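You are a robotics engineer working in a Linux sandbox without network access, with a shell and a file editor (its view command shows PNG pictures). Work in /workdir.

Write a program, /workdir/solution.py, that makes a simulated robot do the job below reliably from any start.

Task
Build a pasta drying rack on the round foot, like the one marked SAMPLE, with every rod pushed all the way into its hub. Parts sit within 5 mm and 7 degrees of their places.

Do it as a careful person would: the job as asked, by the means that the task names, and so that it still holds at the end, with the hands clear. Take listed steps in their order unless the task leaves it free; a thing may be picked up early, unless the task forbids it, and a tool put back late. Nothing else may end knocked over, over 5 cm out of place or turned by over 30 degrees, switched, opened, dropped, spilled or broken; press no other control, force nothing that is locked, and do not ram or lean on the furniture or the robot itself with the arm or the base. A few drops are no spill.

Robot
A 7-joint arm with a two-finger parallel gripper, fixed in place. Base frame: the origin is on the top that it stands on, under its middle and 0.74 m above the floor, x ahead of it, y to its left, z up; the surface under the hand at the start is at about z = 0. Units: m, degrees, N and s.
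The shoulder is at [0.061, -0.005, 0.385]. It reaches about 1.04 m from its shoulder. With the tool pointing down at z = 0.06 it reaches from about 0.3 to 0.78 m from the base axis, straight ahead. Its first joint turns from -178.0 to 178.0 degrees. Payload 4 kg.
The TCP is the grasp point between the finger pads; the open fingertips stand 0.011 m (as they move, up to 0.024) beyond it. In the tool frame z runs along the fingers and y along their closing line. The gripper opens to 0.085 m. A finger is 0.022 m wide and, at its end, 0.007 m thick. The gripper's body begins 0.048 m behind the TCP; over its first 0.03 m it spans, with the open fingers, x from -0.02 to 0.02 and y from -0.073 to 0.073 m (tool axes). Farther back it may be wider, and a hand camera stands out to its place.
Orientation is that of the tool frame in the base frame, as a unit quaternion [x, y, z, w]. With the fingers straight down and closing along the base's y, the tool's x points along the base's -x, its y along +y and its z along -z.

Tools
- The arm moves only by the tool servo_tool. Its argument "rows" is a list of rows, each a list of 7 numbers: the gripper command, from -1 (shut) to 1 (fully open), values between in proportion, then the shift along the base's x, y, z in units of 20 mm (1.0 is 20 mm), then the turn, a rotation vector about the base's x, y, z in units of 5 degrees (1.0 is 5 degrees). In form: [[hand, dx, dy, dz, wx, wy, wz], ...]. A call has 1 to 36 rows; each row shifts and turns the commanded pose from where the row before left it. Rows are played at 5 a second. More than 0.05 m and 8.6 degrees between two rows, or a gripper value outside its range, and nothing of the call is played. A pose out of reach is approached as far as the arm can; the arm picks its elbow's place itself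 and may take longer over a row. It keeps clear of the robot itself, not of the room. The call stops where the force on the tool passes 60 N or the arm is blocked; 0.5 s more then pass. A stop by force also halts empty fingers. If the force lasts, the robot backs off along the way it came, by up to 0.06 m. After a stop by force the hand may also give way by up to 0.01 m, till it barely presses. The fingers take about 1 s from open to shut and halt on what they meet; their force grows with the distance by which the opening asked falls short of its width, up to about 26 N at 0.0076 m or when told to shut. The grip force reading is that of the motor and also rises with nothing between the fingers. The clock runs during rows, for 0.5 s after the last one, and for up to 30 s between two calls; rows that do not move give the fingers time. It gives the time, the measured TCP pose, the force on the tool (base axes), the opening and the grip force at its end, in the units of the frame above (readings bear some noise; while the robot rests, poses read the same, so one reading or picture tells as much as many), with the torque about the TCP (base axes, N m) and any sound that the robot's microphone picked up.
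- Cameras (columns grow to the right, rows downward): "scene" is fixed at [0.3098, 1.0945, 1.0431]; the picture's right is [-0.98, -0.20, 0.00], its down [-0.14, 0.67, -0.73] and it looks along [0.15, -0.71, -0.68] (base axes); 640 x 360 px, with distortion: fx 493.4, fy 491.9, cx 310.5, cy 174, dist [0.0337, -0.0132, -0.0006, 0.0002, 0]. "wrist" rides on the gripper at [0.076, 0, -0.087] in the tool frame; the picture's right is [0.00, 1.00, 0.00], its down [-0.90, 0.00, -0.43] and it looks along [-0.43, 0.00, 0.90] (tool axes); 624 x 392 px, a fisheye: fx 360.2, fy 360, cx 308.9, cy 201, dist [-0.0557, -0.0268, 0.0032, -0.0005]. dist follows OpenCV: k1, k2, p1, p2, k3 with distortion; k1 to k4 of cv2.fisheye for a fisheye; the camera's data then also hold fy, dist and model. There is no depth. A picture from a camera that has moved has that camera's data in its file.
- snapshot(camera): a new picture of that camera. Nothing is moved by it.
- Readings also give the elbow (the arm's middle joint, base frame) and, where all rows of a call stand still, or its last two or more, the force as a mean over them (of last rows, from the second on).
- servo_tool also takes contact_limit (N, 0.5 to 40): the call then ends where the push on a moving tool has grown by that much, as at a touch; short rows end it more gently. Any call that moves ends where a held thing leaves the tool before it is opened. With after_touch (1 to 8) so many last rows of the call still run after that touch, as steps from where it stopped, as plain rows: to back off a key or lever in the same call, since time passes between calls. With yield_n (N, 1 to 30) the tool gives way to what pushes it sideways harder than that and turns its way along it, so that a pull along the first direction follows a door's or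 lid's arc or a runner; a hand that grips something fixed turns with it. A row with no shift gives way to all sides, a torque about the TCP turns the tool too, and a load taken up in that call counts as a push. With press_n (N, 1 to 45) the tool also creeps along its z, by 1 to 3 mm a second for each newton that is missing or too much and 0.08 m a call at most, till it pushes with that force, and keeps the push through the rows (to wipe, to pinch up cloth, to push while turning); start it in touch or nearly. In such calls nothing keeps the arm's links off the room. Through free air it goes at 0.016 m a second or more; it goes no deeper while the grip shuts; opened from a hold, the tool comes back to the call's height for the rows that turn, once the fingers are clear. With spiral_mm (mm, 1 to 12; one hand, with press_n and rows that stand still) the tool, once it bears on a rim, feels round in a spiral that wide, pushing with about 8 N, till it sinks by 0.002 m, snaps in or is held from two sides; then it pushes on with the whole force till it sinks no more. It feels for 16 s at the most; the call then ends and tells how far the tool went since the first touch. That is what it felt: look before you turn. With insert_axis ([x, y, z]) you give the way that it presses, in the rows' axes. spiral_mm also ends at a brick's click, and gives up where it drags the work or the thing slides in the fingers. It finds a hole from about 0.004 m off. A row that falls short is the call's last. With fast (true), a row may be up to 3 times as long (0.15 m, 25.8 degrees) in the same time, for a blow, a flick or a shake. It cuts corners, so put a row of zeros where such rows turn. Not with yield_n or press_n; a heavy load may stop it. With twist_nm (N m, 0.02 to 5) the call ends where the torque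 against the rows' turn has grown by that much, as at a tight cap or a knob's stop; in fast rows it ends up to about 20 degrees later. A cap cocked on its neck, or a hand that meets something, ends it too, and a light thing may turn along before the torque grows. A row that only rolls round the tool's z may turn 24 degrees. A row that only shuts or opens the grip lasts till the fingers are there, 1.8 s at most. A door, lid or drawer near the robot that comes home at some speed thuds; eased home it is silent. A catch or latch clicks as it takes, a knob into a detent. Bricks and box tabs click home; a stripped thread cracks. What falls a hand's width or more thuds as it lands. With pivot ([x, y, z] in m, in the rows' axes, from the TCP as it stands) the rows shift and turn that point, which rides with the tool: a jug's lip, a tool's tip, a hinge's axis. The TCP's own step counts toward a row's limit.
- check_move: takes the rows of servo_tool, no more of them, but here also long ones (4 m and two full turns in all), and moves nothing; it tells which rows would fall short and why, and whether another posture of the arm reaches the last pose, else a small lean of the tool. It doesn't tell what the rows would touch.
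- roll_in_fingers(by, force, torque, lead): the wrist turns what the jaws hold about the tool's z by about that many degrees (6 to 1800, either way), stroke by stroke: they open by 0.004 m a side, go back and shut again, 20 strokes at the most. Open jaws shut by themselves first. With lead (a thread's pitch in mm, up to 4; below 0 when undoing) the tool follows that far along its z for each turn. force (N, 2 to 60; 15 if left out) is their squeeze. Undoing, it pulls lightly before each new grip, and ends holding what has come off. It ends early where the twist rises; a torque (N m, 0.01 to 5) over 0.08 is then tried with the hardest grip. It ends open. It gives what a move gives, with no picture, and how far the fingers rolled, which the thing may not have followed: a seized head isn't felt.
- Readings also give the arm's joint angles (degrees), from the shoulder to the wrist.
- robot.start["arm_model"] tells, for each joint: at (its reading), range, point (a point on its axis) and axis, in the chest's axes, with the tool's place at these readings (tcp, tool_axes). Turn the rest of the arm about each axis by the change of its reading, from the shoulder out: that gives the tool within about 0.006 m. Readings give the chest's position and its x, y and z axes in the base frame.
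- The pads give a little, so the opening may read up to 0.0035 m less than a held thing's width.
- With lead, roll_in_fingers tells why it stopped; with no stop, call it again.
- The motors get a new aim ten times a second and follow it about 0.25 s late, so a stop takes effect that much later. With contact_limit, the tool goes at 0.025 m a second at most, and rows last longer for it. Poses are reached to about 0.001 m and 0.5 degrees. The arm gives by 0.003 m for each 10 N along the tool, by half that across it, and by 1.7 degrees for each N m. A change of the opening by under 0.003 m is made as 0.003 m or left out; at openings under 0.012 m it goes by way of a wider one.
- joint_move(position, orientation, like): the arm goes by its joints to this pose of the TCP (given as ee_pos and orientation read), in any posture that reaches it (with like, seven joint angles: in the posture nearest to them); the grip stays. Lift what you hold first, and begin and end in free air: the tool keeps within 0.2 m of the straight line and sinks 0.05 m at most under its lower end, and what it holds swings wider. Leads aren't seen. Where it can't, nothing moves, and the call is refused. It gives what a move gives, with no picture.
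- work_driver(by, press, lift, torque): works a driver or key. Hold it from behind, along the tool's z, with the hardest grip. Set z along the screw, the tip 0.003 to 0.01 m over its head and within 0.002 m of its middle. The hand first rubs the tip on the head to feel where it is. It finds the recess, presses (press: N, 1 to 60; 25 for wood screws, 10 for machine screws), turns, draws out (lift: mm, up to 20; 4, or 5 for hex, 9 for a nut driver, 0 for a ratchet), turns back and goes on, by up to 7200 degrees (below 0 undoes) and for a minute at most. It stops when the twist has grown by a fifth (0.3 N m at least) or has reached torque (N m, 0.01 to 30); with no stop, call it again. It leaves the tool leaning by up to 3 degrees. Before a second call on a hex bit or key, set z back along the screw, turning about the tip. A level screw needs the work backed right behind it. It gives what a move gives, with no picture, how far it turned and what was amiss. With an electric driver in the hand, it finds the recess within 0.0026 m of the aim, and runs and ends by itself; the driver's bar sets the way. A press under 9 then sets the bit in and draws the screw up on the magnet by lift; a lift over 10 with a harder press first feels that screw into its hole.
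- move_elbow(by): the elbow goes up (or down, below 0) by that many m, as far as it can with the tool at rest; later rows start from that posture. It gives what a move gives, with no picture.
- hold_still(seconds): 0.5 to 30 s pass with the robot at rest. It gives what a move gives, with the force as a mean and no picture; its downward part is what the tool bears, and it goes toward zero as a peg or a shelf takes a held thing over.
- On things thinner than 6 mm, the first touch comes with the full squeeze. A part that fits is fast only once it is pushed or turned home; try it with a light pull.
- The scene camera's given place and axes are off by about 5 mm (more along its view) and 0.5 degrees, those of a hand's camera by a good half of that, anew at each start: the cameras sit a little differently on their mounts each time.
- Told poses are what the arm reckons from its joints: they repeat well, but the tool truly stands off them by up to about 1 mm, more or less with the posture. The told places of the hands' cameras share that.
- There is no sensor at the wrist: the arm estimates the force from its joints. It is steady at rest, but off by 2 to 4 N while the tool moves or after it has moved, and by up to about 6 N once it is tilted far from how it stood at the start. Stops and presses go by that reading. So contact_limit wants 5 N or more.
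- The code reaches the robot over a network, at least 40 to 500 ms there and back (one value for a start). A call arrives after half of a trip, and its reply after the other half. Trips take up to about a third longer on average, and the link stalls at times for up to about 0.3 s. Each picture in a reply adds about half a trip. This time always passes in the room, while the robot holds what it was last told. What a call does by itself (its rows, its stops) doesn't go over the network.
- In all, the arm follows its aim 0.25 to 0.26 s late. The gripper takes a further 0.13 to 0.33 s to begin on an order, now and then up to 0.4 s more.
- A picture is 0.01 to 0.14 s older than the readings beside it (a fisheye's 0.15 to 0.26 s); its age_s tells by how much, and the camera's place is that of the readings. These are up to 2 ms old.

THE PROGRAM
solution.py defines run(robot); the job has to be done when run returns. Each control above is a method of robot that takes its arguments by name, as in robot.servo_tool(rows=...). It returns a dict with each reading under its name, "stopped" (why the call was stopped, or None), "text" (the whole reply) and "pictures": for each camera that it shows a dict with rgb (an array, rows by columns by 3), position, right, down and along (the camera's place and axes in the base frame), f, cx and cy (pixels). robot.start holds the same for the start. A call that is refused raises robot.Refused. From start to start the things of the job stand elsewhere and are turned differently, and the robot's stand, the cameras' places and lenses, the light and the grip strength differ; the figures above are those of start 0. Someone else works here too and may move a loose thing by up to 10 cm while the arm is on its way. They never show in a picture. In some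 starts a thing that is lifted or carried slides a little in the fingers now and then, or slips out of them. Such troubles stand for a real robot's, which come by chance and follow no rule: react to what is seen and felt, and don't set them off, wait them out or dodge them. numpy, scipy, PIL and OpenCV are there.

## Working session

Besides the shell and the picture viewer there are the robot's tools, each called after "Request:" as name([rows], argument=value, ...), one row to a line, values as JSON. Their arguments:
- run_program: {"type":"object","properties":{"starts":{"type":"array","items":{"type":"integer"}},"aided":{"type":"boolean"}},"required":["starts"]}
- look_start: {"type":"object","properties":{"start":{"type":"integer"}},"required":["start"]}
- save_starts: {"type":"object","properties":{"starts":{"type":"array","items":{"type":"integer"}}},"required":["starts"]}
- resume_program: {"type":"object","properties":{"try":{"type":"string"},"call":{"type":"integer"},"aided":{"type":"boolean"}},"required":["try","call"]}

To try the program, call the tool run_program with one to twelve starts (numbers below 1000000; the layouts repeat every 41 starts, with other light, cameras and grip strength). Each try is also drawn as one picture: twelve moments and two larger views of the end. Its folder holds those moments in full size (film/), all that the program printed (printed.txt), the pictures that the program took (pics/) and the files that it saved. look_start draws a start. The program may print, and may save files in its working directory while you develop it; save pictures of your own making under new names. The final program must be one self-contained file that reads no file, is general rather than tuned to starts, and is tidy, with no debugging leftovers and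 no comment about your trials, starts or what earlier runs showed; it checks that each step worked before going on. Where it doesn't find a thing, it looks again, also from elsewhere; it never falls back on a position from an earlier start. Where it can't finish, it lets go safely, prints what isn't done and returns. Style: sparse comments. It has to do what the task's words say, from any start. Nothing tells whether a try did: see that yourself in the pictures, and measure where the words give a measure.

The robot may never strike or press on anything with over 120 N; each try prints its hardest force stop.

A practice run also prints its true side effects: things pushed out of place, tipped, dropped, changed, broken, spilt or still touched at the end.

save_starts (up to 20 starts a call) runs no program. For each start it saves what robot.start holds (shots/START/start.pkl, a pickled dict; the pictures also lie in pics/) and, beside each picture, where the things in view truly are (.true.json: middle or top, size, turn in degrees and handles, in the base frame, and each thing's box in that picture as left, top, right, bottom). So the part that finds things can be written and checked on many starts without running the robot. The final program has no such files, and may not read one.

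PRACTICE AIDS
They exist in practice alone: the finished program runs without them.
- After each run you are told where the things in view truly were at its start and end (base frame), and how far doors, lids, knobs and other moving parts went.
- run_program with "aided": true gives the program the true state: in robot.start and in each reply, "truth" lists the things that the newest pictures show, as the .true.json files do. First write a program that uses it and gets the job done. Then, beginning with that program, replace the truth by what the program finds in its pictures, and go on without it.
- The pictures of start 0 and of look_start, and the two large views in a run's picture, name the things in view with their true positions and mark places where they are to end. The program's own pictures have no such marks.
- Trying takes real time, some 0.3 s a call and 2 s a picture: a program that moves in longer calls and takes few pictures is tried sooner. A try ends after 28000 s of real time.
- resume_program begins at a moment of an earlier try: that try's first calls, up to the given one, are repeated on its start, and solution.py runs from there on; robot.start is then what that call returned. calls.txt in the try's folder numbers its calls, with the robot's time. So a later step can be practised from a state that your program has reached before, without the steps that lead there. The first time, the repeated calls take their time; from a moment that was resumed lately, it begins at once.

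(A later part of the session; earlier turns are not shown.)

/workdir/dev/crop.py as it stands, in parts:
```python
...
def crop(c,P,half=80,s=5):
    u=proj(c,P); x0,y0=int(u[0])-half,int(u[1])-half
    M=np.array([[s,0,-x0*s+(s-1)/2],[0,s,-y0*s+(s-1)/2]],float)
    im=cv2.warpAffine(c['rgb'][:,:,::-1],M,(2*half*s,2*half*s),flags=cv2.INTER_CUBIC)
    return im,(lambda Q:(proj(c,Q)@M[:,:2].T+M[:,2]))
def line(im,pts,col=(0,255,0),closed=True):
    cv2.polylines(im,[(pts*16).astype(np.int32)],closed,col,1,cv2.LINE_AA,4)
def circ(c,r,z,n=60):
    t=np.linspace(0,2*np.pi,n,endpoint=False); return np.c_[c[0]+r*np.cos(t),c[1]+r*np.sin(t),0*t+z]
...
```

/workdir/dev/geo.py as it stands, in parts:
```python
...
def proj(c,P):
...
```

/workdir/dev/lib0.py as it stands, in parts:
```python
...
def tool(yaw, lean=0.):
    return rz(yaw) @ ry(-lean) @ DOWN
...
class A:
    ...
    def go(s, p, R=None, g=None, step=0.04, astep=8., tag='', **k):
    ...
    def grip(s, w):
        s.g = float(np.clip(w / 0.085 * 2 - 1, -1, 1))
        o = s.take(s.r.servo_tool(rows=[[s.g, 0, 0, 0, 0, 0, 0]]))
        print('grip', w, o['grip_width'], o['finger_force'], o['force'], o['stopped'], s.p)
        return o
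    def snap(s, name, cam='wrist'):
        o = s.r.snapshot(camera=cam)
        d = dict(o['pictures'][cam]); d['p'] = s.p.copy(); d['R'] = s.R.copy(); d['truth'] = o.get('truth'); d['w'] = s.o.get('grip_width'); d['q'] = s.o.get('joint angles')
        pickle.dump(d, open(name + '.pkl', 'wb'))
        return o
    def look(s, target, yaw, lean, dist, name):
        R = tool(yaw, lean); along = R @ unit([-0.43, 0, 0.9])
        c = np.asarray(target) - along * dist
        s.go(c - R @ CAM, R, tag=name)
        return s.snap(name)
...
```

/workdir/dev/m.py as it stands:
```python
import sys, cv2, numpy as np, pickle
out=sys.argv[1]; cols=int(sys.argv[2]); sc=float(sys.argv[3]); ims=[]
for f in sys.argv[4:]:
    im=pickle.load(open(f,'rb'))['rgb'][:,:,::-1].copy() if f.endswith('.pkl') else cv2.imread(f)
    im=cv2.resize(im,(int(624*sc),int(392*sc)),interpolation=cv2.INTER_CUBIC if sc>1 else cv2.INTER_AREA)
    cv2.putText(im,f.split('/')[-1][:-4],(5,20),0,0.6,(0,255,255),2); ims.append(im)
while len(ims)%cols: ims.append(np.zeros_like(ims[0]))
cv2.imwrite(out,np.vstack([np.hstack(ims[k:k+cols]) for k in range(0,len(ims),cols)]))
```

Request:
run_program(starts=[3], aided=true)

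```text
start 3: the program ran to its end; ended at 69 s after 58 calls; force stops 0; side effects: none; picture: runs/007_start3/film.png
truly, at the start (base frame, m): round rack foot middle [0.431, -0.029, 0.02], turned 96.0 degrees; rack post middle [0.585, -0.102, 0.083], turned -140.0 degrees; rack hub middle [0.623, 0.016, 0.031], turned 21.0 degrees; drying rod middle [0.592, -0.419, 0.018], turned 106.0 degrees; drying rod middle [0.584, -0.39, 0.018], turned 106.0 degrees; drying rod middle [0.575, -0.359, 0.018], turned 106.0 degrees; drying rod middle [0.566, -0.329, 0.018], turned 106.0 degrees; rack hub middle [0.407, 0.127, 0.031], turned 136.0 degrees; drying rod middle [0.557, -0.298, 0.018], turned 106.0 degrees; drying rod middle [0.548, -0.267, 0.018], turned 106.0 degrees; drying rod middle [0.571, 0.221, 0.018], turned 107.0 degrees; drying rod middle [0.561, 0.252, 0.018], turned 107.0 degrees; rack hub middle [0.329, 0.325, 0.031], turned -17.0 degrees; drying rod middle [0.552, 0.282, 0.018], turned 107.0 degrees; drying rod middle [0.542, 0.313, 0.018], turned 107.0 degrees; drying rod middle [0.532, 0.343, 0.018], turned 107.0 degrees
truly, at the end (base frame, m): round rack foot middle [0.431, -0.029, 0.02], turned 96.0 degrees; rack post middle [0.431, -0.029, 0.107], turned -84.0 degrees; rack hub middle [0.623, 0.016, 0.031], turned 21.0 degrees; drying rod middle [0.592, -0.419, 0.018], turned 106.0 degrees; drying rod middle [0.584, -0.39, 0.018], turned 106.0 degrees; drying rod middle [0.575, -0.359, 0.018], turned 106.0 degrees; drying rod middle [0.566, -0.329, 0.018], turned 106.0 degrees; rack hub middle [0.431, -0.029, 0.205], turned -174.0 degrees; drying rod middle [0.557, -0.298, 0.018], turned 106.0 degrees; drying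 rod middle [0.548, -0.267, 0.018], turned 106.0 degrees; drying rod middle [0.571, 0.221, 0.018], turned 107.0 degrees; drying rod middle [0.561, 0.252, 0.018], turned 107.0 degrees; rack hub middle [0.329, 0.325, 0.031], turned -17.0 degrees; drying rod middle [0.552, 0.282, 0.018], turned 107.0 degrees; drying rod middle [0.542, 0.313, 0.018], turned 107.0 degrees; drying rod middle [0.532, 0.343, 0.018], turned 107.0 degrees
6 109   2  55  39] stop None t 54.2 []
go  err [-0.2  0.1 -0.8] [ 0.3 -0.1 -0.1] F [-0.7, -1.2, -1.0] w 0.016 q [-10  19  -6 113   2  48  39] stop None t 55.2 []
go dn 0.1910 err [-0.1  0.1 -0.3] [ 0.4 -0.1 -0.1] F [-0.4, -1.4, -1.0] w 0.016 q [-10  19  -6 113   2  48  39] stop None t 56.4 []
go dn 0.1890 err [-0.2  0.3 -0.5] [ 0.4 -0.1 -0.1] F [-0.3, -1.4, -1.0] w 0.016 q [ -9  20  -6 113   2  48  38] stop None t 57.3 []
go dn 0.1870 err [ 0.1  0.2 -0.7] [ 0.4 -0.1 -0.1] F [-0.1, -1.2, -0.7] w 0.016 q [ -9  20  -6 113   2  47  38] stop None t 58.2 []
go dn 0.1850 err [ 0.2  0.1 -0.9] [ 0.4 -0.1 -0.1] F [-0.2, -1.2, -0.6] w 0.016 q [ -9  20  -6 113   2  47  38] stop None t 59.1 []
go dn 0.1830 err [ 0.6  0.1 -0.3] [ 0.4 -0.1 -0.1] F [0.2, -1.0, -0.1] w 0.016 q [ -9  20  -6 113   2  46  38] stop None t 60.0 []
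go dn 0.1810 err [ 0.2  0.2 -0.9] [ 0.4 -0.1 -0.1] F [0.2, -1.6, 0.1] w 0.016 q [ -9  20  -6 114   2  46  38] stop None t 60.9 []
go dn 0.1790 err [ 0.2  0.  -1. ] [ 0.4 -0.1 -0.1] F [-0.1, -1.4, 0.1] w 0.016 q [ -9  21  -6 114   2  46  38] stop None t 61.8 []
go dn 0.1770 err [ 0.2  0.1 -0.4] [ 0.4 -0.1 -0.1] F [0.1, -1.4, 0.1] w 0.016 q [ -9  21  -6 114   2  45  38] stop None t 62.7 []
go dn 0.1750 err [ 0.2  0.3 -1.3] [ 0.4 -0.1 -0.1] F [0.2, -1.0, 0.3] w 0.016 q [ -9  21  -6 114   2  45  38] stop None t 63.6 []
go dn 0.1730 err [0.4 0.2 0.3] [ 0.3 -0.1 -0.1] F [0.5, -0.6, 2.0] w 0.016 q [ -9  21  -6 114   2  45  38] stop None t 64.6 []
go dn 0.1710 err [0.7 0.2 2.3] [ 0.3 -0.  -0.1] F [-0.6, -0.6, 8.1] w 0.016 q [ -9  21  -6 114   2  45  38] stop None t 65.5 []
grip 0.034 0.0338 0.1 [0.4, -0.6, 1.3] None [ 0.4316 -0.0288  0.2448]
go  err [-0.2  0.4 -0.2] [ 0.4 -0.2 -0.1] F [-0.2, -1.2, -0.6] w 0.0338 q [-10  14  -6 106   1  60  39] stop None t 68.8 []
[{'name': 'rack post', 'centre': [0.431, -0.029, 0.107], 'size': [0.04, 0.04, 0.165], 'yaw': -84.0, 'tilt': 0, 'foot_top_z': [0.024, 0.189]}] [{'name': 'round rack foot', 'centre': [0.431, -0.029, 0.02], 'size': [0.164, 0.164, 0.039], 'yaw': 96.0, 'tilt': 0, 'foot_top_z': [0.0, 0.039]}] [{'name': 'rack hub', 'centre': [0.623, 0.016, 0.031], 'size': [0.056, 0.056, 0.061], 'yaw': 21.0, 'tilt': 0, 'foot_top_z': [0.0, 0.061]}, {'name': 'rack hub', 'centre': [0.431, -0.029, 0.205], 'size': [0.056, 0.056, 0.061], 'yaw': -174.0, 'tilt': 0, 'foot_top_z': [0.174, 0.235]}, {'name': 'rack hub', 'centre': [0.329, 0.325, 0.031], 'size': [0.056, 0.056, 0.061], 'yaw': -17.0, 'tilt': 0, 'foot_top_z': [0.0, 0.061]}]
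```

```bash
cd /workdir; cat runs/007*/printed.txt | cut -c1-400 | head -28; cd runs/007*; python3 ../../dev/m.py ../../pics/a.png 3 0.8 post_[b-f].pkl hub_[a-f].pkl
```

```text
go  err [-0.4  0.   0.3] [0. 0. 0.] F [0.4, -1.7, -0.2] w 0.0851 q [-30  41 -64  82  37  79 145] stop None t 1.4 []
jm [ 0.2 -0.2  0.5] [-0.8, 18.1, -0.8, 105.8, 0.4, 56.3, -0.1] 9.6 9.493072032928467
grip 0.034 0.0346 0.0 [-0.1, -0.1, 0.1] None [ 0.4503 -0.0002  0.3005]
go  err [ 0.2  0.4 -0.9] [ 0.1 -0.2 -0.1] F [0.1, -1.2, -0.4] w 0.0346 q [ -4  35  12  77  -8  68 -33] stop None t 13.8 []
go  err [ 0.2  0.7 -0.6] [-0.  -0.1  0.1] F [-1.0, -0.8, 0.8] w 0.0346 q [ -4  41  12  84  -9  56 -32] stop None t 14.9 []
go  err [ 0.1  0.6 -0.7] [-0.2 -0.2  0.1] F [-0.7, -0.5, 0.4] w 0.0346 q [ -5  44  11  86 -10  50 -31] stop None t 16.5 []
grip 0 0.016 36.8 [-0.7, -0.5, 0.5] None [ 0.5851 -0.1014  0.1749]
go  err [-0.3  0.7 -0.1] [-0.1 -0.2  0.1] F [-0.3, -1.6, -2.0] w 0.016 q [ -4  35  13  78  -8  68 -33] stop None t 20.6 []
still  [ 0.5846 -0.1014  0.2994] [-0.2, -1.6, -2.0] [0.21, -0.03, -0.06] 0.016
go  err [-0.4  0.3 -0.4] [-0.1 -0.2 -0.2] F [-0.3, -1.8, -0.8] w 0.016 q [ -6  16  -1 109   0  55  10] stop None t 24.4 []
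go  err [-0.1  0.2 -0.6] [ 0.  -0.1 -0.4] F [0.3, 0.0, -0.2] w 0.016 q [ -6  24  -1 116   1  40  10] stop None t 25.8 []
go dn 0.0410 err [ 0.4  0.1 -0.7] [ 0.  -0.2 -0.4] F [0.7, 0.0, -0.5] w 0.016 q [ -6  24  -1 116   1  39  10] stop None t 27.0 []
go dn 0.0390 err [ 0.   0.2 -1.2] [ 0.  -0.1 -0.4] F [0.1, 0.2, -0.4] w 0.016 q [ -6  25  -1 117   1  39  10] stop None t 27.9 []
go dn 0.0370 err [ 0.2  0.4 -0.5] [ 0.  -0.1 -0.4] F [-0.2, 0.1, -0.2] w 0.016 q [ -6  25  -1 117   1  38  10] stop None t 28.8 []
go dn 0.0350 err [ 0.1  0.1 -1.2] [ 0.  -0.2 -0.4] F [-0.3, -0.1, 0.0] w 0.016 q [ -6  25  -1 117   1  38  10] stop None t 29.8 []
go dn 0.0330 err [ 0.   0.3 -1.3] [ 0.  -0.1 -0.4] F [-0.2, -0.1, 0.2] w 0.016 q [ -6  25  -1 117   1  38  10] stop None t 30.7 []
go dn 0.0310 err [ 0.   0.6 -0.8] [ 0.  -0.2 -0.4] F [-0.4, -0.4, 0.3] w 0.016 q [ -6  25  -1 117   1  37  10] stop None t 31.6 []
go dn 0.0290 err [ 0.2  0.4 -1.6] [ 0.  -0.1 -0.4] F [-0.5, -0.6, 0.4] w 0.016 q [ -6  26  -1 117   1  37   9] stop None t 32.5 []
go dn 0.0270 err [ 0.   0.4 -0.6] [ 0.  -0.1 -0.4] F [-0.8, -0.9, 0.3] w 0.016 q [ -6  26  -1 117   1  36   9] stop None t 33.4 []
go dn 0.0250 err [ 0.1  0.5 -1.5] [ 0.  -0.1 -0.4] F [-1.1, -0.7, -0.3] w 0.016 q [ -5  26  -1 118   1  36   9] stop None t 34.3 []
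go dn 0.0230 err [0.3 0.4 0.4] [ 0.  -0.2 -0.4] F [-1.4, -0.7, 2.3] w 0.016 q [ -6  26  -1 118   1  36   9] stop None t 35.2 []
go dn 0.0210 err [0.4 0.4 2.4] [ 0.  -0.2 -0.4] F [-2.6, -0.7, 7.8] w 0.016 q [ -6  26  -1 118   1  36  10] stop None t 36.1 []
grip 0.034 0.0338 0.1 [-1.1, -0.6, 0.3] None [ 0.4311 -0.0285  0.1988]
go  err [-0.5  0.1 -0.2] [ 0.  -0.2 -0.4] F [0.7, -0.2, -1.5] w 0.0338 q [ -6  16  -1 109   0  55  10] stop None t 39.7 []
[{'name': 'rack post', 'centre': [0.431, -0.029, 0.107], 'size': [0.04, 0.04, 0.165], 'yaw': -84.0, 'tilt': 0, 'foot_top_z': [0.024, 0.189]}] [{'name': 'round rack foot', 'centre': [0.431, -0.029, 0.02], 'size': [0.164, 0.164, 0.039], 'yaw': 96.0, 'tilt': 0, 'foot_top_z': [0.0, 0.039]}]
grip 0.034 0.0338 0.1 [0.7, 0.0, -1.4] None [ 0.4306 -0.0289  0.2994]
go  err [-0.2  1.1 -0.5] [-0.  -0.3 -0.1] F [-0.5, -0.7, -1.1] w 0.0338 q [ 17  16  -4 110   2  54 -36] stop None t 42.5 []
go  err [-0.7 -0.1 -1.1] [-0.  -0.1 -0.1] F [0.0, -1.3, 0.5] w 0.0338 q [ 19  38  -2 122   3  21 -37] stop None t 44.4 []
```

View /workdir/pics/a.png

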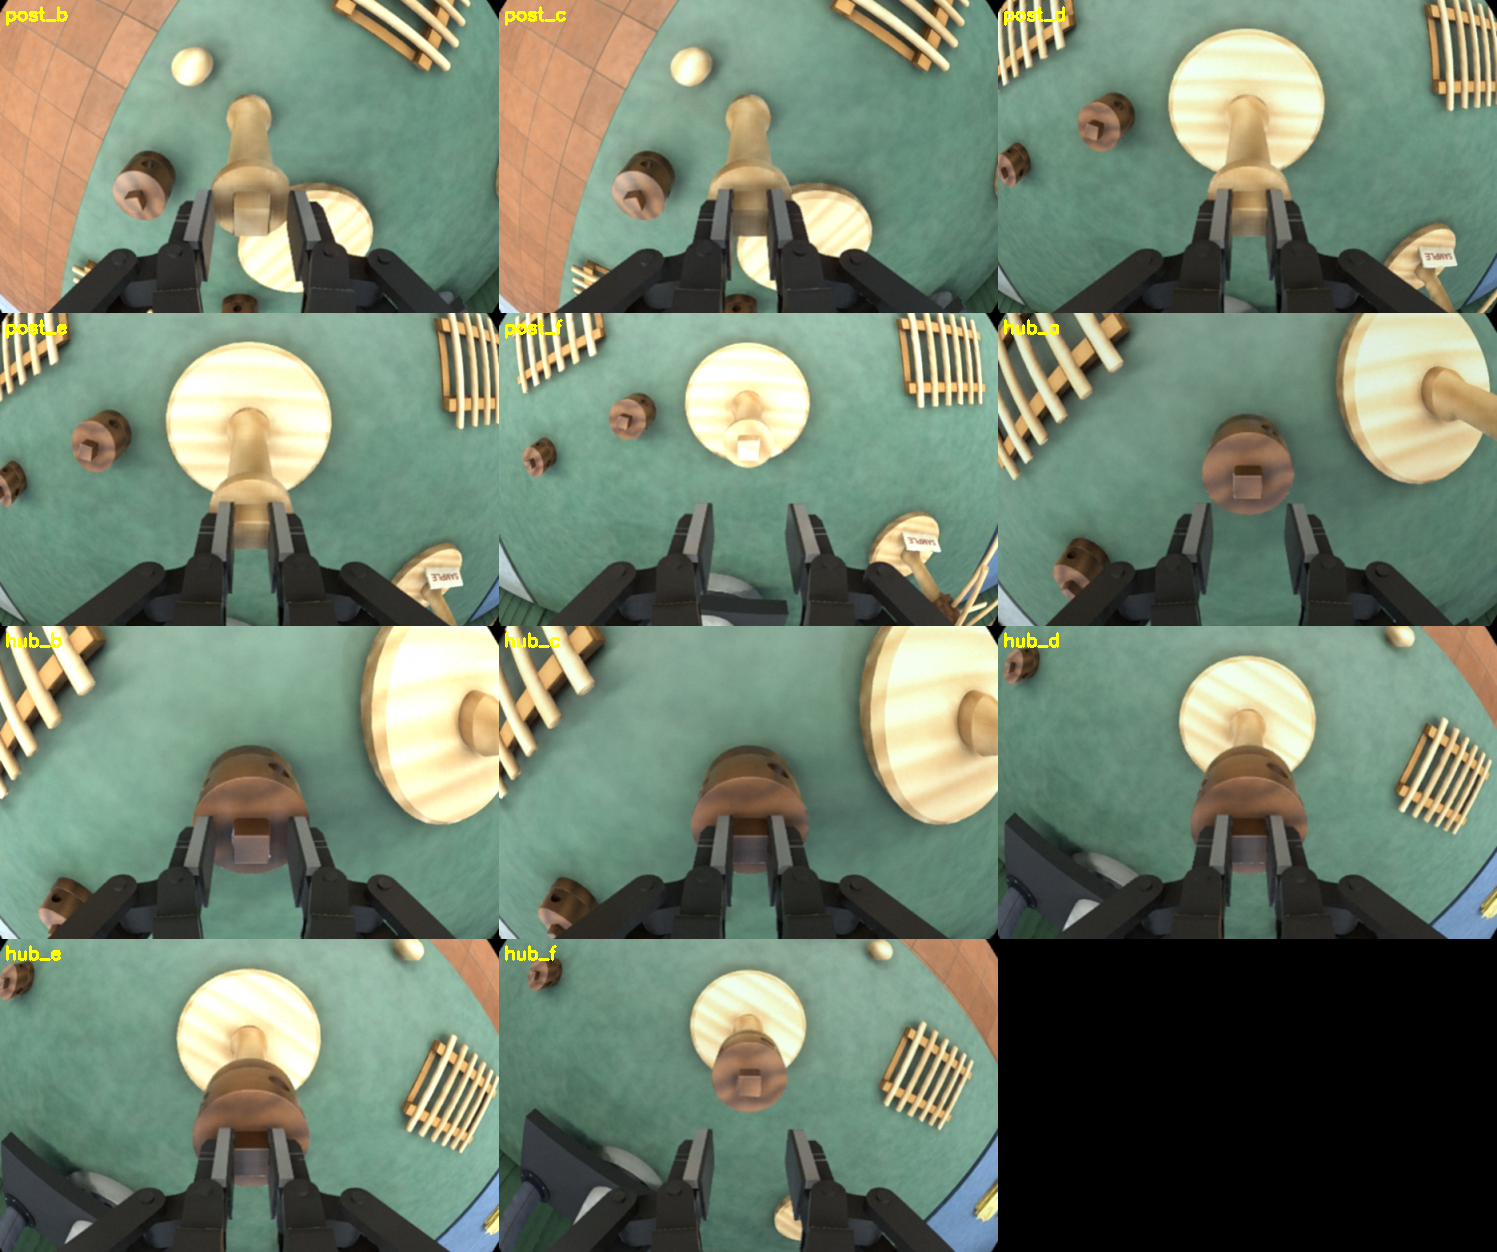

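```bash
cd /workdir; cat > dev/e5.py <<'E'
def run(robot):
    a = A(robot)
    f = np.array([0.431, -0.029, 0.]); S = np.array([0.21, -0.385, 0.25])
    a.grip(0.085)
    a.go(a.cp + [0, 0, 0.1])
    a.look(S, 240, 10, 0.42, 'sam1')
    a.look(S, 225, 30, 0.42, 'sam2')
    a.look(S, 225, 45, 0.40, 'sam3')
    a.look(S, 205, 45, 0.40, 'sam4')
    a.look(S, 250, 45, 0.40, 'sam5')
    a.go([0.45, -0.15, 0.42], tool(186))
    a.look(f + [0, 0, 0.2], 186, 20, 0.17, 'h1')
    a.look(f + [0, 0, 0.2], 186, 50, 0.17, 'h2')
    a.look(f + [0, 0, 0.2], 216, 50, 0.17, 'h3')
    a.look(f + [0, 0, 0.2], 156, 50, 0.17, 'h4')
E
cat dev/lib0.py dev/e5.py > solution.py
```

```text
(no output)
```

Request:
resume_program(try="runs/007_start3", call=58, aided=true)

```text
start 3: the program ran to its end; ended at 96 s after 21 calls; force stops 0; side effects: none; picture: runs/008_start3/film.png
truly, at the start (base frame, m): round rack foot middle [0.431, -0.029, 0.02], turned 96.0 degrees; rack post middle [0.585, -0.102, 0.083], turned -140.0 degrees; rack hub middle [0.623, 0.016, 0.031], turned 21.0 degrees; drying rod middle [0.592, -0.419, 0.018], turned 106.0 degrees; drying rod middle [0.584, -0.39, 0.018], turned 106.0 degrees; drying rod middle [0.575, -0.359, 0.018], turned 106.0 degrees; drying rod middle [0.566, -0.329, 0.018], turned 106.0 degrees; rack hub middle [0.407, 0.127, 0.031], turned 136.0 degrees; drying rod middle [0.557, -0.298, 0.018], turned 106.0 degrees; drying rod middle [0.548, -0.267, 0.018], turned 106.0 degrees; drying rod middle [0.571, 0.221, 0.018], turned 107.0 degrees; drying rod middle [0.561, 0.252, 0.018], turned 107.0 degrees; rack hub middle [0.329, 0.325, 0.031], turned -17.0 degrees; drying rod middle [0.552, 0.282, 0.018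], turned 107.0 degrees; drying rod middle [0.542, 0.313, 0.018], turned 107.0 degrees; drying rod middle [0.532, 0.343, 0.018], turned 107.0 degrees
truly, at the end (base frame, m): round rack foot middle [0.431, -0.029, 0.02], turned 96.0 degrees; rack post middle [0.431, -0.029, 0.107], turned -84.0 degrees; rack hub middle [0.623, 0.016, 0.031], turned 21.0 degrees; drying rod middle [0.592, -0.419, 0.018], turned 106.0 degrees; drying rod middle [0.584, -0.39, 0.018], turned 106.0 degrees; drying rod middle [0.575, -0.359, 0.018], turned 106.0 degrees; drying rod middle [0.566, -0.329, 0.018], turned 106.0 degrees; rack hub middle [0.431, -0.029, 0.205], turned -174.0 degrees; drying rod middle [0.557, -0.298, 0.018], turned 106.0 degrees; drying rod middle [0.548, -0.267, 0.018], turned 106.0 degrees; drying rod middle [0.571, 0.221, 0.018], turned 107.0 degrees; drying rod middle [0.561, 0.252, 0.018], turned 107.0 degrees; rack hub middle [0.329, 0.325, 0.031], turned -17.0 degrees; drying rod middle [0.552, 0.282, 0.018], turned 107.0 degrees; drying rod middle [0.542, 0.313, 0.018], turned 107.0 degrees; drying rod middle [0.532, 0.343, 0.018], turned 107.0 degrees
grip 0.085 0.0847 0.1 [-0.2, -1.3, -0.4] None [ 0.4311 -0.0289  0.3292]
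go  err [-0.2  0.4  0.4] [ 0.1 -0.1 -0. ] F [-0.1, -0.7, -1.1] w 0.0847 q [-10   9  -6  92   0  78  40] stop None t 72.1 []
go sam1 err [ 0.5  0.8 -0.9] [-0.3  0.2 -0. ] F [0.2, -1.5, 0.3] w 0.0847 q [-30   1   9  85  10  92  99] stop None t 75.0 []
go sam2 err [ 1.   0.5 -0.1] [-0.4 -0.1 -0.2] F [-1.3, -1.3, 1.5] w 0.0847 q [-10  18   6  84  24  93  59] stop None t 76.8 []
go sam3 err [-0.4  0.2  0.2] [ 0.  -0.3  0.2] F [-2.6, -1.3, 1.5] w 0.0847 q [-1 31  6 88 31 92 45] stop None t 79.0 []
go sam4 err [-1.   0.   0.1] [-0.   0.1 -0.3] F [-1.8, -0.6, 0.3] w 0.0847 q [-12  47  12  58  24 107  48] stop None t 80.7 []
go sam5 err [-0.8  0.3  0.1] [-0.3 -0.2  0.2] F [-1.5, -2.5, -0.7] w 0.0847 q [ 10  11  -2 119  38  80  40] stop None t 82.9 []
go  err [-1.1  0.7  0.1] [ 0.  0. -0.] F [-1.6, -0.4, -0.8] w 0.0847 q [-13  15  12  87  -3  79  30] stop None t 86.8 []
go h1 err [-0.5 -0.4  1.3] [-0.1  0.3 -0.2] F [-1.0, 0.2, 0.4] w 0.0847 q [ 3 34  7 90 -1 76 10] stop None t 89.3 []
go h2 err [-1.4  0.3  0.9] [-0.  -0.3 -0.2] F [-1.6, 0.2, 0.9] w 0.0847 q [  3  62   8  54   0 113  10] stop None t 91.3 []
go h3 err [-0.6 -0.3  1.2] [0.  0.  0.1] F [-1.4, -1.7, 0.8] w 0.0847 q [ 15  57   4  66  16 104  22] stop None t 93.2 []
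go h4 err [-1.1 -0.1  1.1] [-0.2  0.2  0. ] F [-0.8, 1.6, 1.0] w 0.0847 q [ -8  61  11  56 -15 113  -5] stop None t 95.8 []
```

```bash
cd /workdir; cd runs/008*; python3 ../../dev/m.py ../../pics/a.png 3 1 sam?.pkl h?.pkl
```

```text
(no output)
```

View /workdir/pics/a.png

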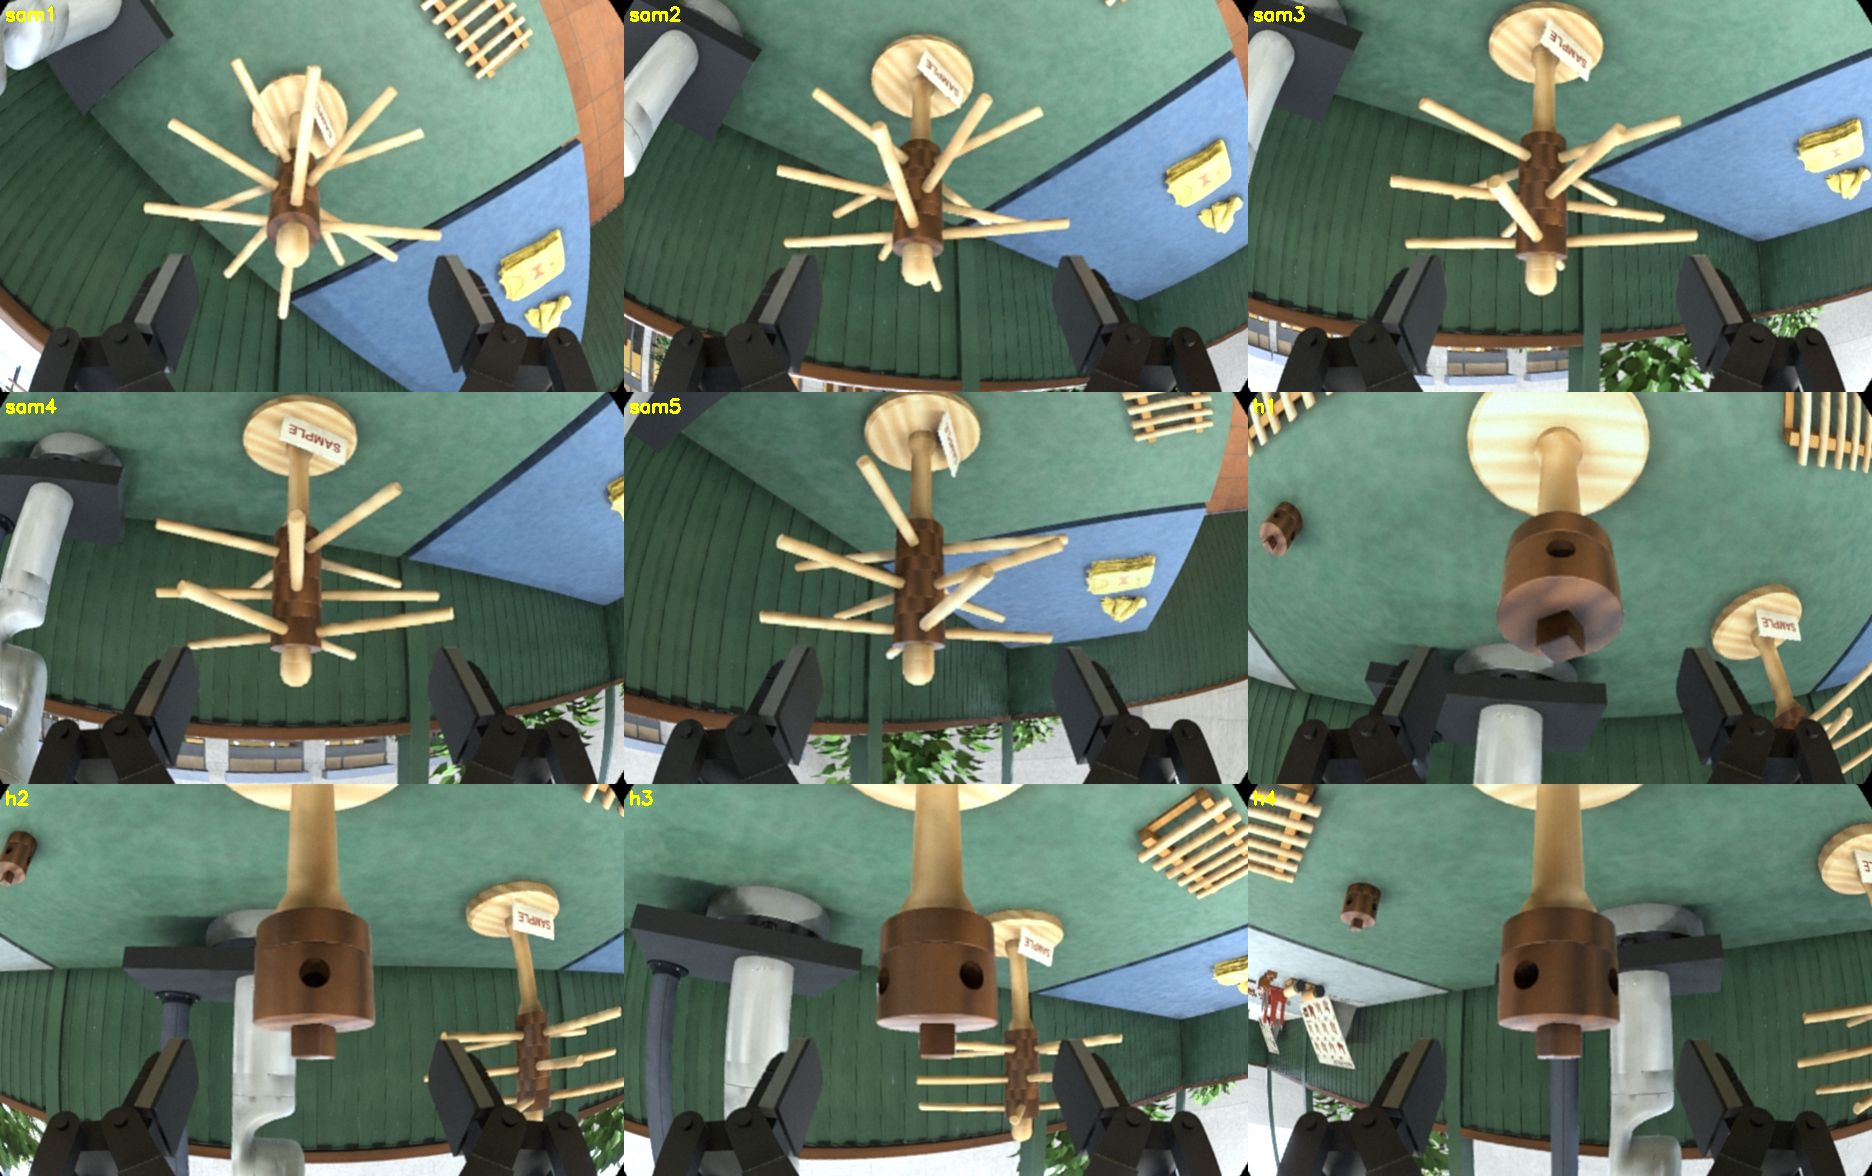

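```bash
cd /workdir; cat > dev/c3.py <<'E'
import sys; sys.path.insert(0,'dev')
from crop import *
from scipy.optimize import least_squares
obs={'sam1':[(236,60),(313,67),(393,89),(422,134),(169,123),(145,207),(441,236),(397,258),(342,265),(283,318),(226,277),(190,219)],
'sam2':[(191,91),(253,128),(363,97),(417,112),(154,171),(160,243),(445,224),(210,215)],
'sam3':[(172,103),(432,120),(372,129),(143,181),(246,181),(157,244),(449,236),(416,218),(367,203)],
'sam4':[(156,132),(400,95),(297,121),(157,201),(183,194),(439,204),(454,221),(402,192),(356,264),(189,255)],
'sam5':[(239,67),(155,148),(444,148),(437,149),(364,179),(136,225),(428,246),(381,227),(211,225),(171,175)]}
C={n:pickle.load(open(f'runs/008_start3/{n}.pkl','rb')) for n in obs}
def tips(x):
    k=np.arange(12); a=np.radians(x[2]+x[6]*(k//4)+90*(k%4))
    return np.c_[x[0]+x[3]*np.cos(a),x[1]+x[3]*np.sin(a),x[4]+x[5]*(k//4)]
def res(x):
    r=[]
    for n in obs:
        u=proj(C[n],tips(x)); o=np.array(obs[n]); d=o[:,None]-u[None]; j=np.linalg.norm(d,axis=2).argmin(1); r.append(d[np.arange(len(o)),j].ravel())
    return np.concatenate(r)
best=min((least_squares(res,[0.21,-0.385,a,0.168,0.203,0.046,30],loss='soft_l1',x_scale=[1e-3,1e-3,1,1e-3,1e-3,1e-3,1]) for a in range(0,90,10)),key=lambda r:r.cost)
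print(best.x,np.std(best.fun))
x=best.x
ims=[]
im,f=crop(C['sam4'],[x[0],x[1],0.25],half=80,s=5)
for z in (0.174,0.22,0.266,0.312): line(im,f(circ(x,0.028,z)))
for z in (0.312,0.340): line(im,f(circ(x,0.016,z)))
for z in (0.35,0.356,0.36): line(im,f(circ(x,0.002,z)))
ims.append(im)
for n in ['h2','h3','h4']:
    c=pickle.load(open(f'runs/008_start3/{n}.pkl','rb')); p=np.array([0.431,-0.029,0.2]); im,f=crop(c,p)
    im=(255*(im/255.)**0.6).astype(np.uint8)
    for z in (0.174,0.22): line(im,f(circ(p,0.028,z)))
    for k in range(4):
        a=np.radians(6+90*k); d=np.array([np.cos(a),np.sin(a),0]); e=np.cross([0,0,1],d); t=np.linspace(0,2*np.pi,30)
        if d@(c['position']-p)>0.02:
            for r in (0.0275,0.01): line(im,f(p*[1,1,0]+[0,0,0.204]+r*d+0.0065*(np.cos(t)[:,None]*e+np.sin(t)[:,None]*np.array([0,0,1]))),(255,255,0))
    ims.append(im)
cv2.imwrite('pics/a.png',np.vstack([np.hstack(ims[:2]),np.hstack(ims[2:])]))
E
python3 dev/c3.py
```

```text
[ 0.1972 -0.376  83.0069  0.1696  0.2023  0.046  30.1653] 1.16161368250443
```

View /workdir/pics/a.png

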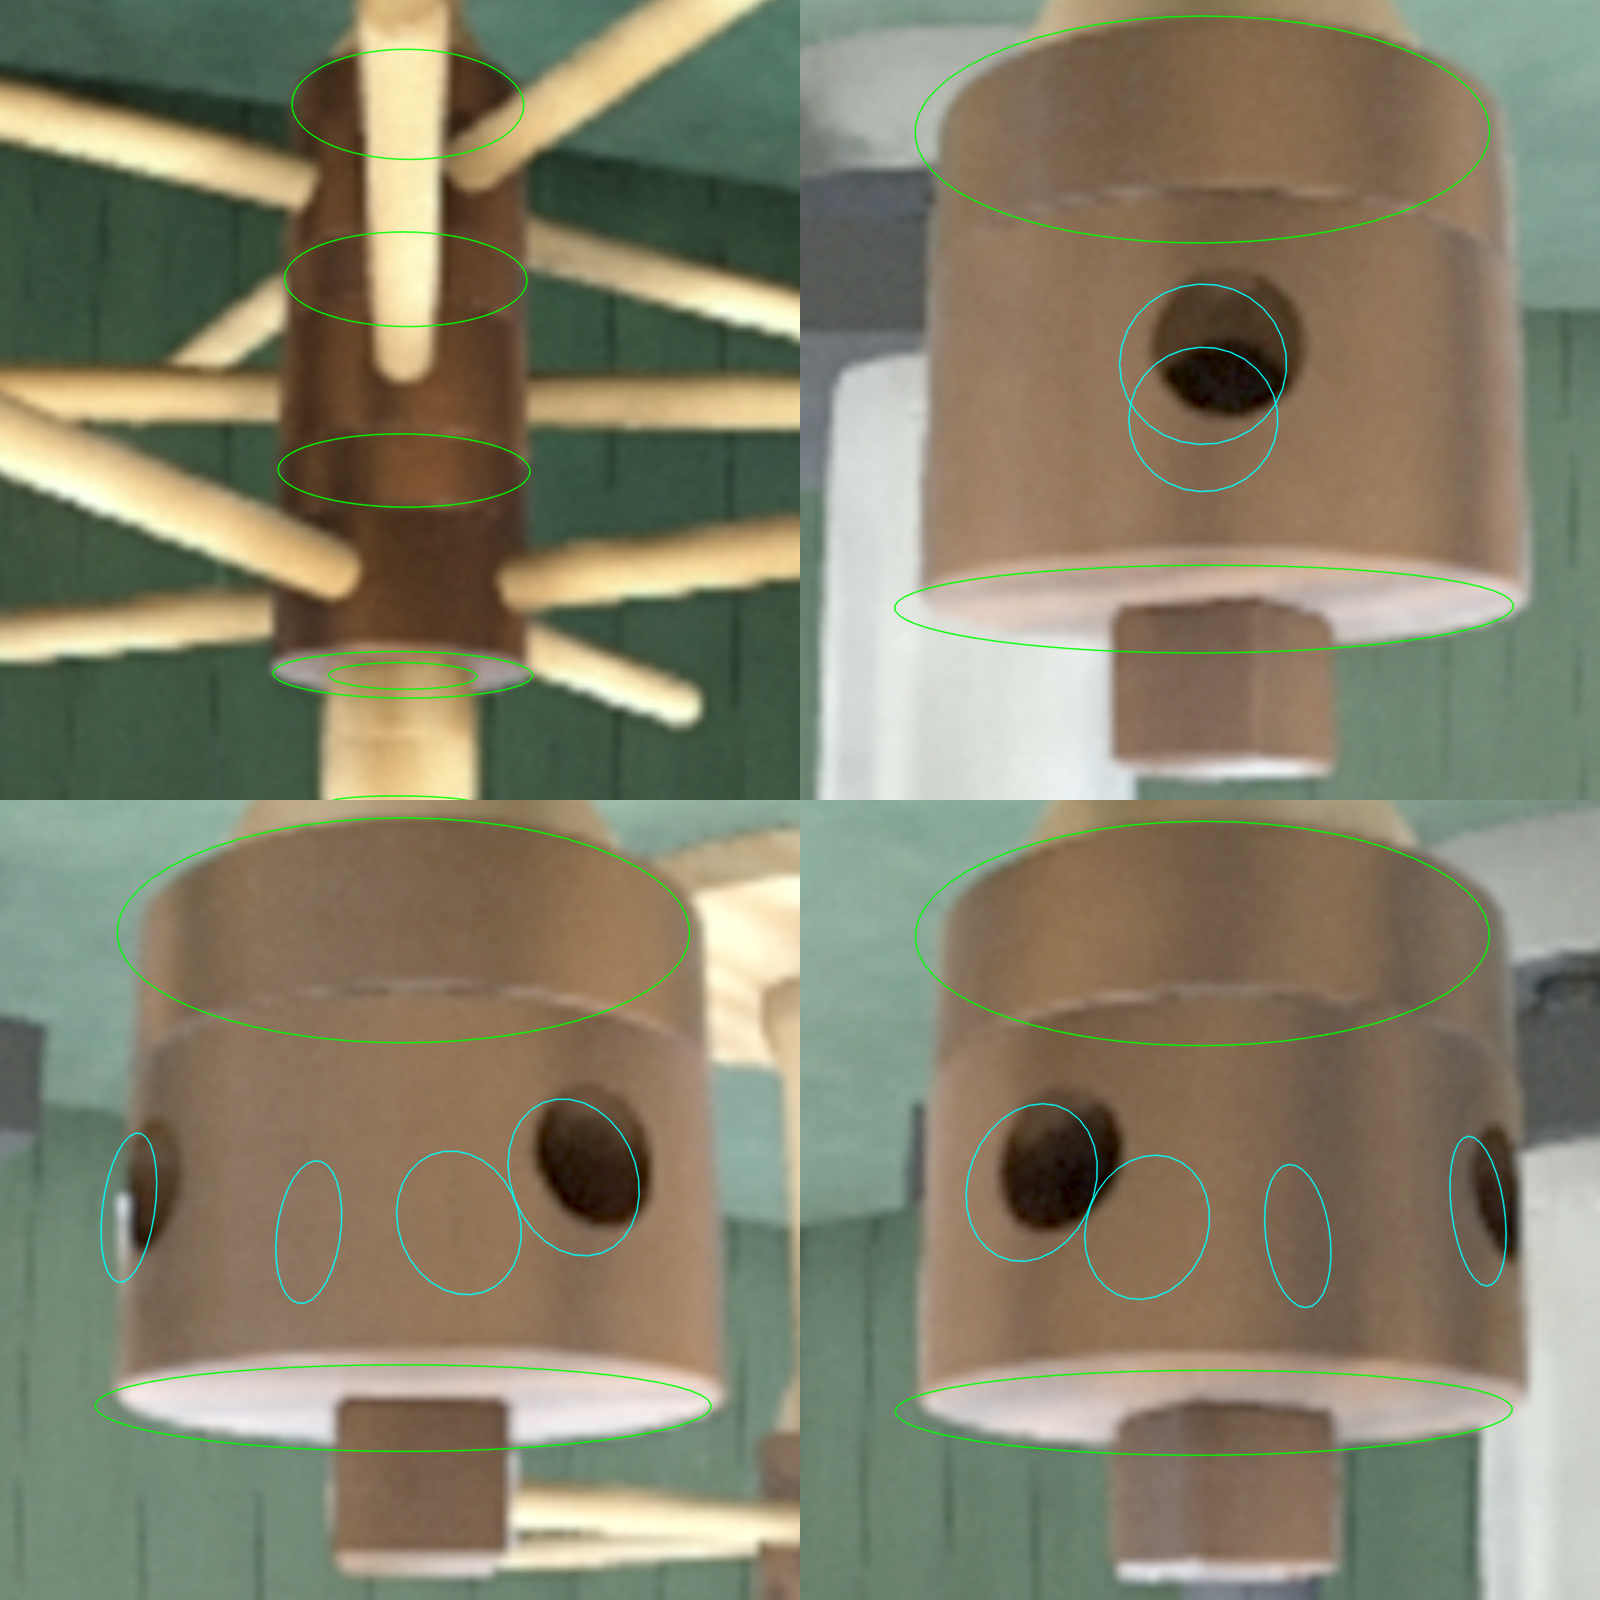

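```bash
cd /workdir; cat >> dev/lib0.py <<'E'
def hd(a): return np.array([np.cos(np.radians(a)), np.sin(np.radians(a)), 0.])
def brief(o, f, r=0.2):
    print([(t['name'][-4:], t['centre'], t['yaw'], t['tilt']) for t in o['truth'] if np.hypot(*(np.array(t['centre']) - f)[:2]) < r and (t['centre'][2] > 0.05 or 'foot' in t['name'])])
E
cat > dev/e6.py <<'E'
def run(robot):
    a = A(robot)
    f = np.array([0.431, -0.029, 0.])
    a.grip(0.026)
    r = np.array([0.561, 0.252, 0.018])
    a.go(r + [0, 0, 0.3], tool(197))
    a.go(r + [0, 0, 0.1]); a.snap('r_a')
    a.go(r + [0, 0, 0.014], step=0.02); a.snap('r_b')
    a.grip(0); a.snap('r_c')
    a.go(r + [0, 0, 0.3]); a.snap('r_d')
    phi = 186
    p = lambda rt: f + hd(phi) * (rt + 0.08) + Z * (0.203 + 0.014)
    a.go(p(0.04) + Z * 0.1, tool(phi))
    a.go(p(0.04)); a.snap('r_e')
    a.go(p(0.031)); a.snap('r_f')
    for rt in np.arange(0.029, 0.006, -0.002):
        a.go(p(rt), tag='%.3f' % rt)
        o = a.snap('i_%02d' % round(rt * 1000)); brief(o, f)
    a.grip(0.03)
    a.go(a.cp + Z * 0.08)
    o = a.snap('r_g'); brief(o, f)
E
cat dev/lib0.py dev/e6.py > solution.py
```

```text
(no output)
```

Request:
resume_program(try="runs/007_start3", call=58, aided=true)

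```text
start 3: the program ran to its end; ended at 107 s after 42 calls; force stops 0; side effects: none; picture: runs/009_start3/film.png
truly, at the start (base frame, m): round rack foot middle [0.431, -0.029, 0.02], turned 96.0 degrees; rack post middle [0.585, -0.102, 0.083], turned -140.0 degrees; rack hub middle [0.623, 0.016, 0.031], turned 21.0 degrees; drying rod middle [0.592, -0.419, 0.018], turned 106.0 degrees; drying rod middle [0.584, -0.39, 0.018], turned 106.0 degrees; drying rod middle [0.575, -0.359, 0.018], turned 106.0 degrees; drying rod middle [0.566, -0.329, 0.018], turned 106.0 degrees; rack hub middle [0.407, 0.127, 0.031], turned 136.0 degrees; drying rod middle [0.557, -0.298, 0.018], turned 106.0 degrees; drying rod middle [0.548, -0.267, 0.018], turned 106.0 degrees; drying rod middle [0.571, 0.221, 0.018], turned 107.0 degrees; drying rod middle [0.561, 0.252, 0.018], turned 107.0 degrees; rack hub middle [0.329, 0.325, 0.031], turned -17.0 degrees; drying rod middle [0.552, 0.282, 0.018], turned 107.0 degrees; drying rod middle [0.542, 0.313, 0.018], turned 107.0 degrees; drying rod middle [0.532, 0.343, 0.018], turned 107.0 degrees
truly, at the end (base frame, m): round rack foot middle [0.431, -0.029, 0.02], turned 96.0 degrees; rack post middle [0.432, -0.029, 0.107], turned -84.0 degrees; rack hub middle [0.623, 0.016, 0.031], turned 21.0 degrees; drying rod middle [0.592, -0.419, 0.018], turned 106.0 degrees; drying rod middle [0.584, -0.39, 0.018], turned 106.0 degrees; drying rod middle [0.575, -0.359, 0.018], turned 106.0 degrees; drying rod middle [0.566, -0.329, 0.018], turned 106.0 degrees; rack hub middle [0.432, -0.029, 0.205], turned -174.0 degrees; drying rod middle [0.557, -0.298, 0.018], turned 106.0 degrees; drying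 rod middle [0.548, -0.267, 0.018], turned 106.0 degrees; drying rod middle [0.571, 0.221, 0.018], turned 107.0 degrees; drying rod middle [0.302, -0.276, 0.006], turned 78.0 degrees; rack hub middle [0.329, 0.325, 0.031], turned -17.0 degrees; drying rod middle [0.551, 0.283, 0.018], turned 107.0 degrees; drying rod middle [0.542, 0.312, 0.018], turned 107.0 degrees; drying rod middle [0.533, 0.343, 0.018], turned 107.0 degrees
2), (' rod', [0.331, -0.04, 0.203], 96.0, 91)]
go 0.019 err [-0.4 -1.3  1. ] [ 0.  -0.5 -0. ] F [-1.4, -0.5, 1.9] w 0.0118 q [ -4  14   5 133  -3  32  18] stop None t 95.6 []
[('foot', [0.431, -0.029, 0.02], 96.0, 0), ('post', [0.435, -0.028, 0.107], -84.0, 3), (' hub', [0.439, -0.028, 0.205], -173.0, 2), (' rod', [0.333, -0.04, 0.203], 96.0, 91)]
go 0.017 err [-0.5 -0.5  0.6] [ 0.  -0.3 -0. ] F [-1.6, -0.8, 1.6] w 0.0118 q [ -4  14   5 133  -3  32  17] stop None t 96.9 []
[('foot', [0.431, -0.029, 0.02], 96.0, 0), ('post', [0.436, -0.028, 0.107], -84.0, 3), (' hub', [0.441, -0.027, 0.205], -173.0, 3), (' rod', [0.335, -0.04, 0.203], 96.0, 91)]
go 0.015 err [-0.9 -1.   0.8] [ 0.  -0.3 -0. ] F [-2.6, -0.7, 1.9] w 0.0118 q [ -4  15   5 133  -3  32  17] stop None t 98.1 []
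[('foot', [0.431, -0.029, 0.02], 96.0, 0), ('post', [0.437, -0.028, 0.108], -84.0, 4), (' hub', [0.444, -0.027, 0.205], -173.0, 4), (' rod', [0.337, -0.04, 0.203], 96.0, 91)]
go 0.013 err [-0.6 -0.9  1.2] [ 0.  -0.1  0.1] F [-3.4, -1.2, 1.8] w 0.0118 q [ -4  15   5 132  -2  33  17] stop None t 99.4 []
[('foot', [0.431, -0.029, 0.02], 96.0, 0), ('post', [0.438, -0.028, 0.108], -84.0, 5), (' hub', [0.446, -0.027, 0.205], -174.0, 5), (' rod', [0.339, -0.039, 0.203], 96.0, 91)]
go 0.011 err [-0.6 -0.5  0.9] [ 0.  -0.3  0.1] F [-3.2, -0.9, 1.9] w 0.0118 q [ -4  15   5 132  -3  33  17] stop None t 100.6 []
[('foot', [0.431, -0.029, 0.02], 96.0, 0), ('post', [0.439, -0.028, 0.108], -84.0, 5), (' hub', [0.448, -0.027, 0.205], -174.0, 5), (' rod', [0.341, -0.039, 0.203], 96.0, 92)]
go 0.009 err [-0.6 -1.   1. ] [ 0.  -0.3  0.1] F [-3.1, -0.7, 1.6] w 0.0118 q [ -4  15   5 132  -3  33  17] stop None t 101.9 []
[('foot', [0.431, -0.029, 0.02], 96.0, 0), ('post', [0.439, -0.028, 0.108], -84.0, 6), (' hub', [0.45, -0.027, 0.205], -174.0, 6), (' rod', [0.343, -0.039, 0.203], 96.0, 92)]
go 0.007 err [-0.6 -0.3  0.9] [ 0.  -0.3  0.1] F [-3.0, -1.3, 1.5] w 0.0118 q [ -4  15   5 131  -3  33  17] stop None t 103.1 []
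[('foot', [0.431, -0.029, 0.02], 96.0, 0), ('post', [0.44, -0.027, 0.108], -84.0, 7), (' hub', [0.452, -0.026, 0.205], -174.0, 7), (' rod', [0.345, -0.038, 0.204], 96.0, 92)]
grip 0.03 0.0304 0.1 [-0.5, -0.6, -0.9] None [ 0.3443 -0.0383  0.217 ]
go  err [-0.2 -1.2  0.6] [-0.2  0.1  0.1] F [1.0, -1.4, -0.7] w 0.0304 q [ -3   6   6 123   0  51  15] stop None t 106.4 []
[('foot', [0.431, -0.029, 0.02], 96.0, 0), ('post', [0.432, -0.029, 0.107], -84.0, 0), (' hub', [0.432, -0.029, 0.205], -174.0, 0)]
```

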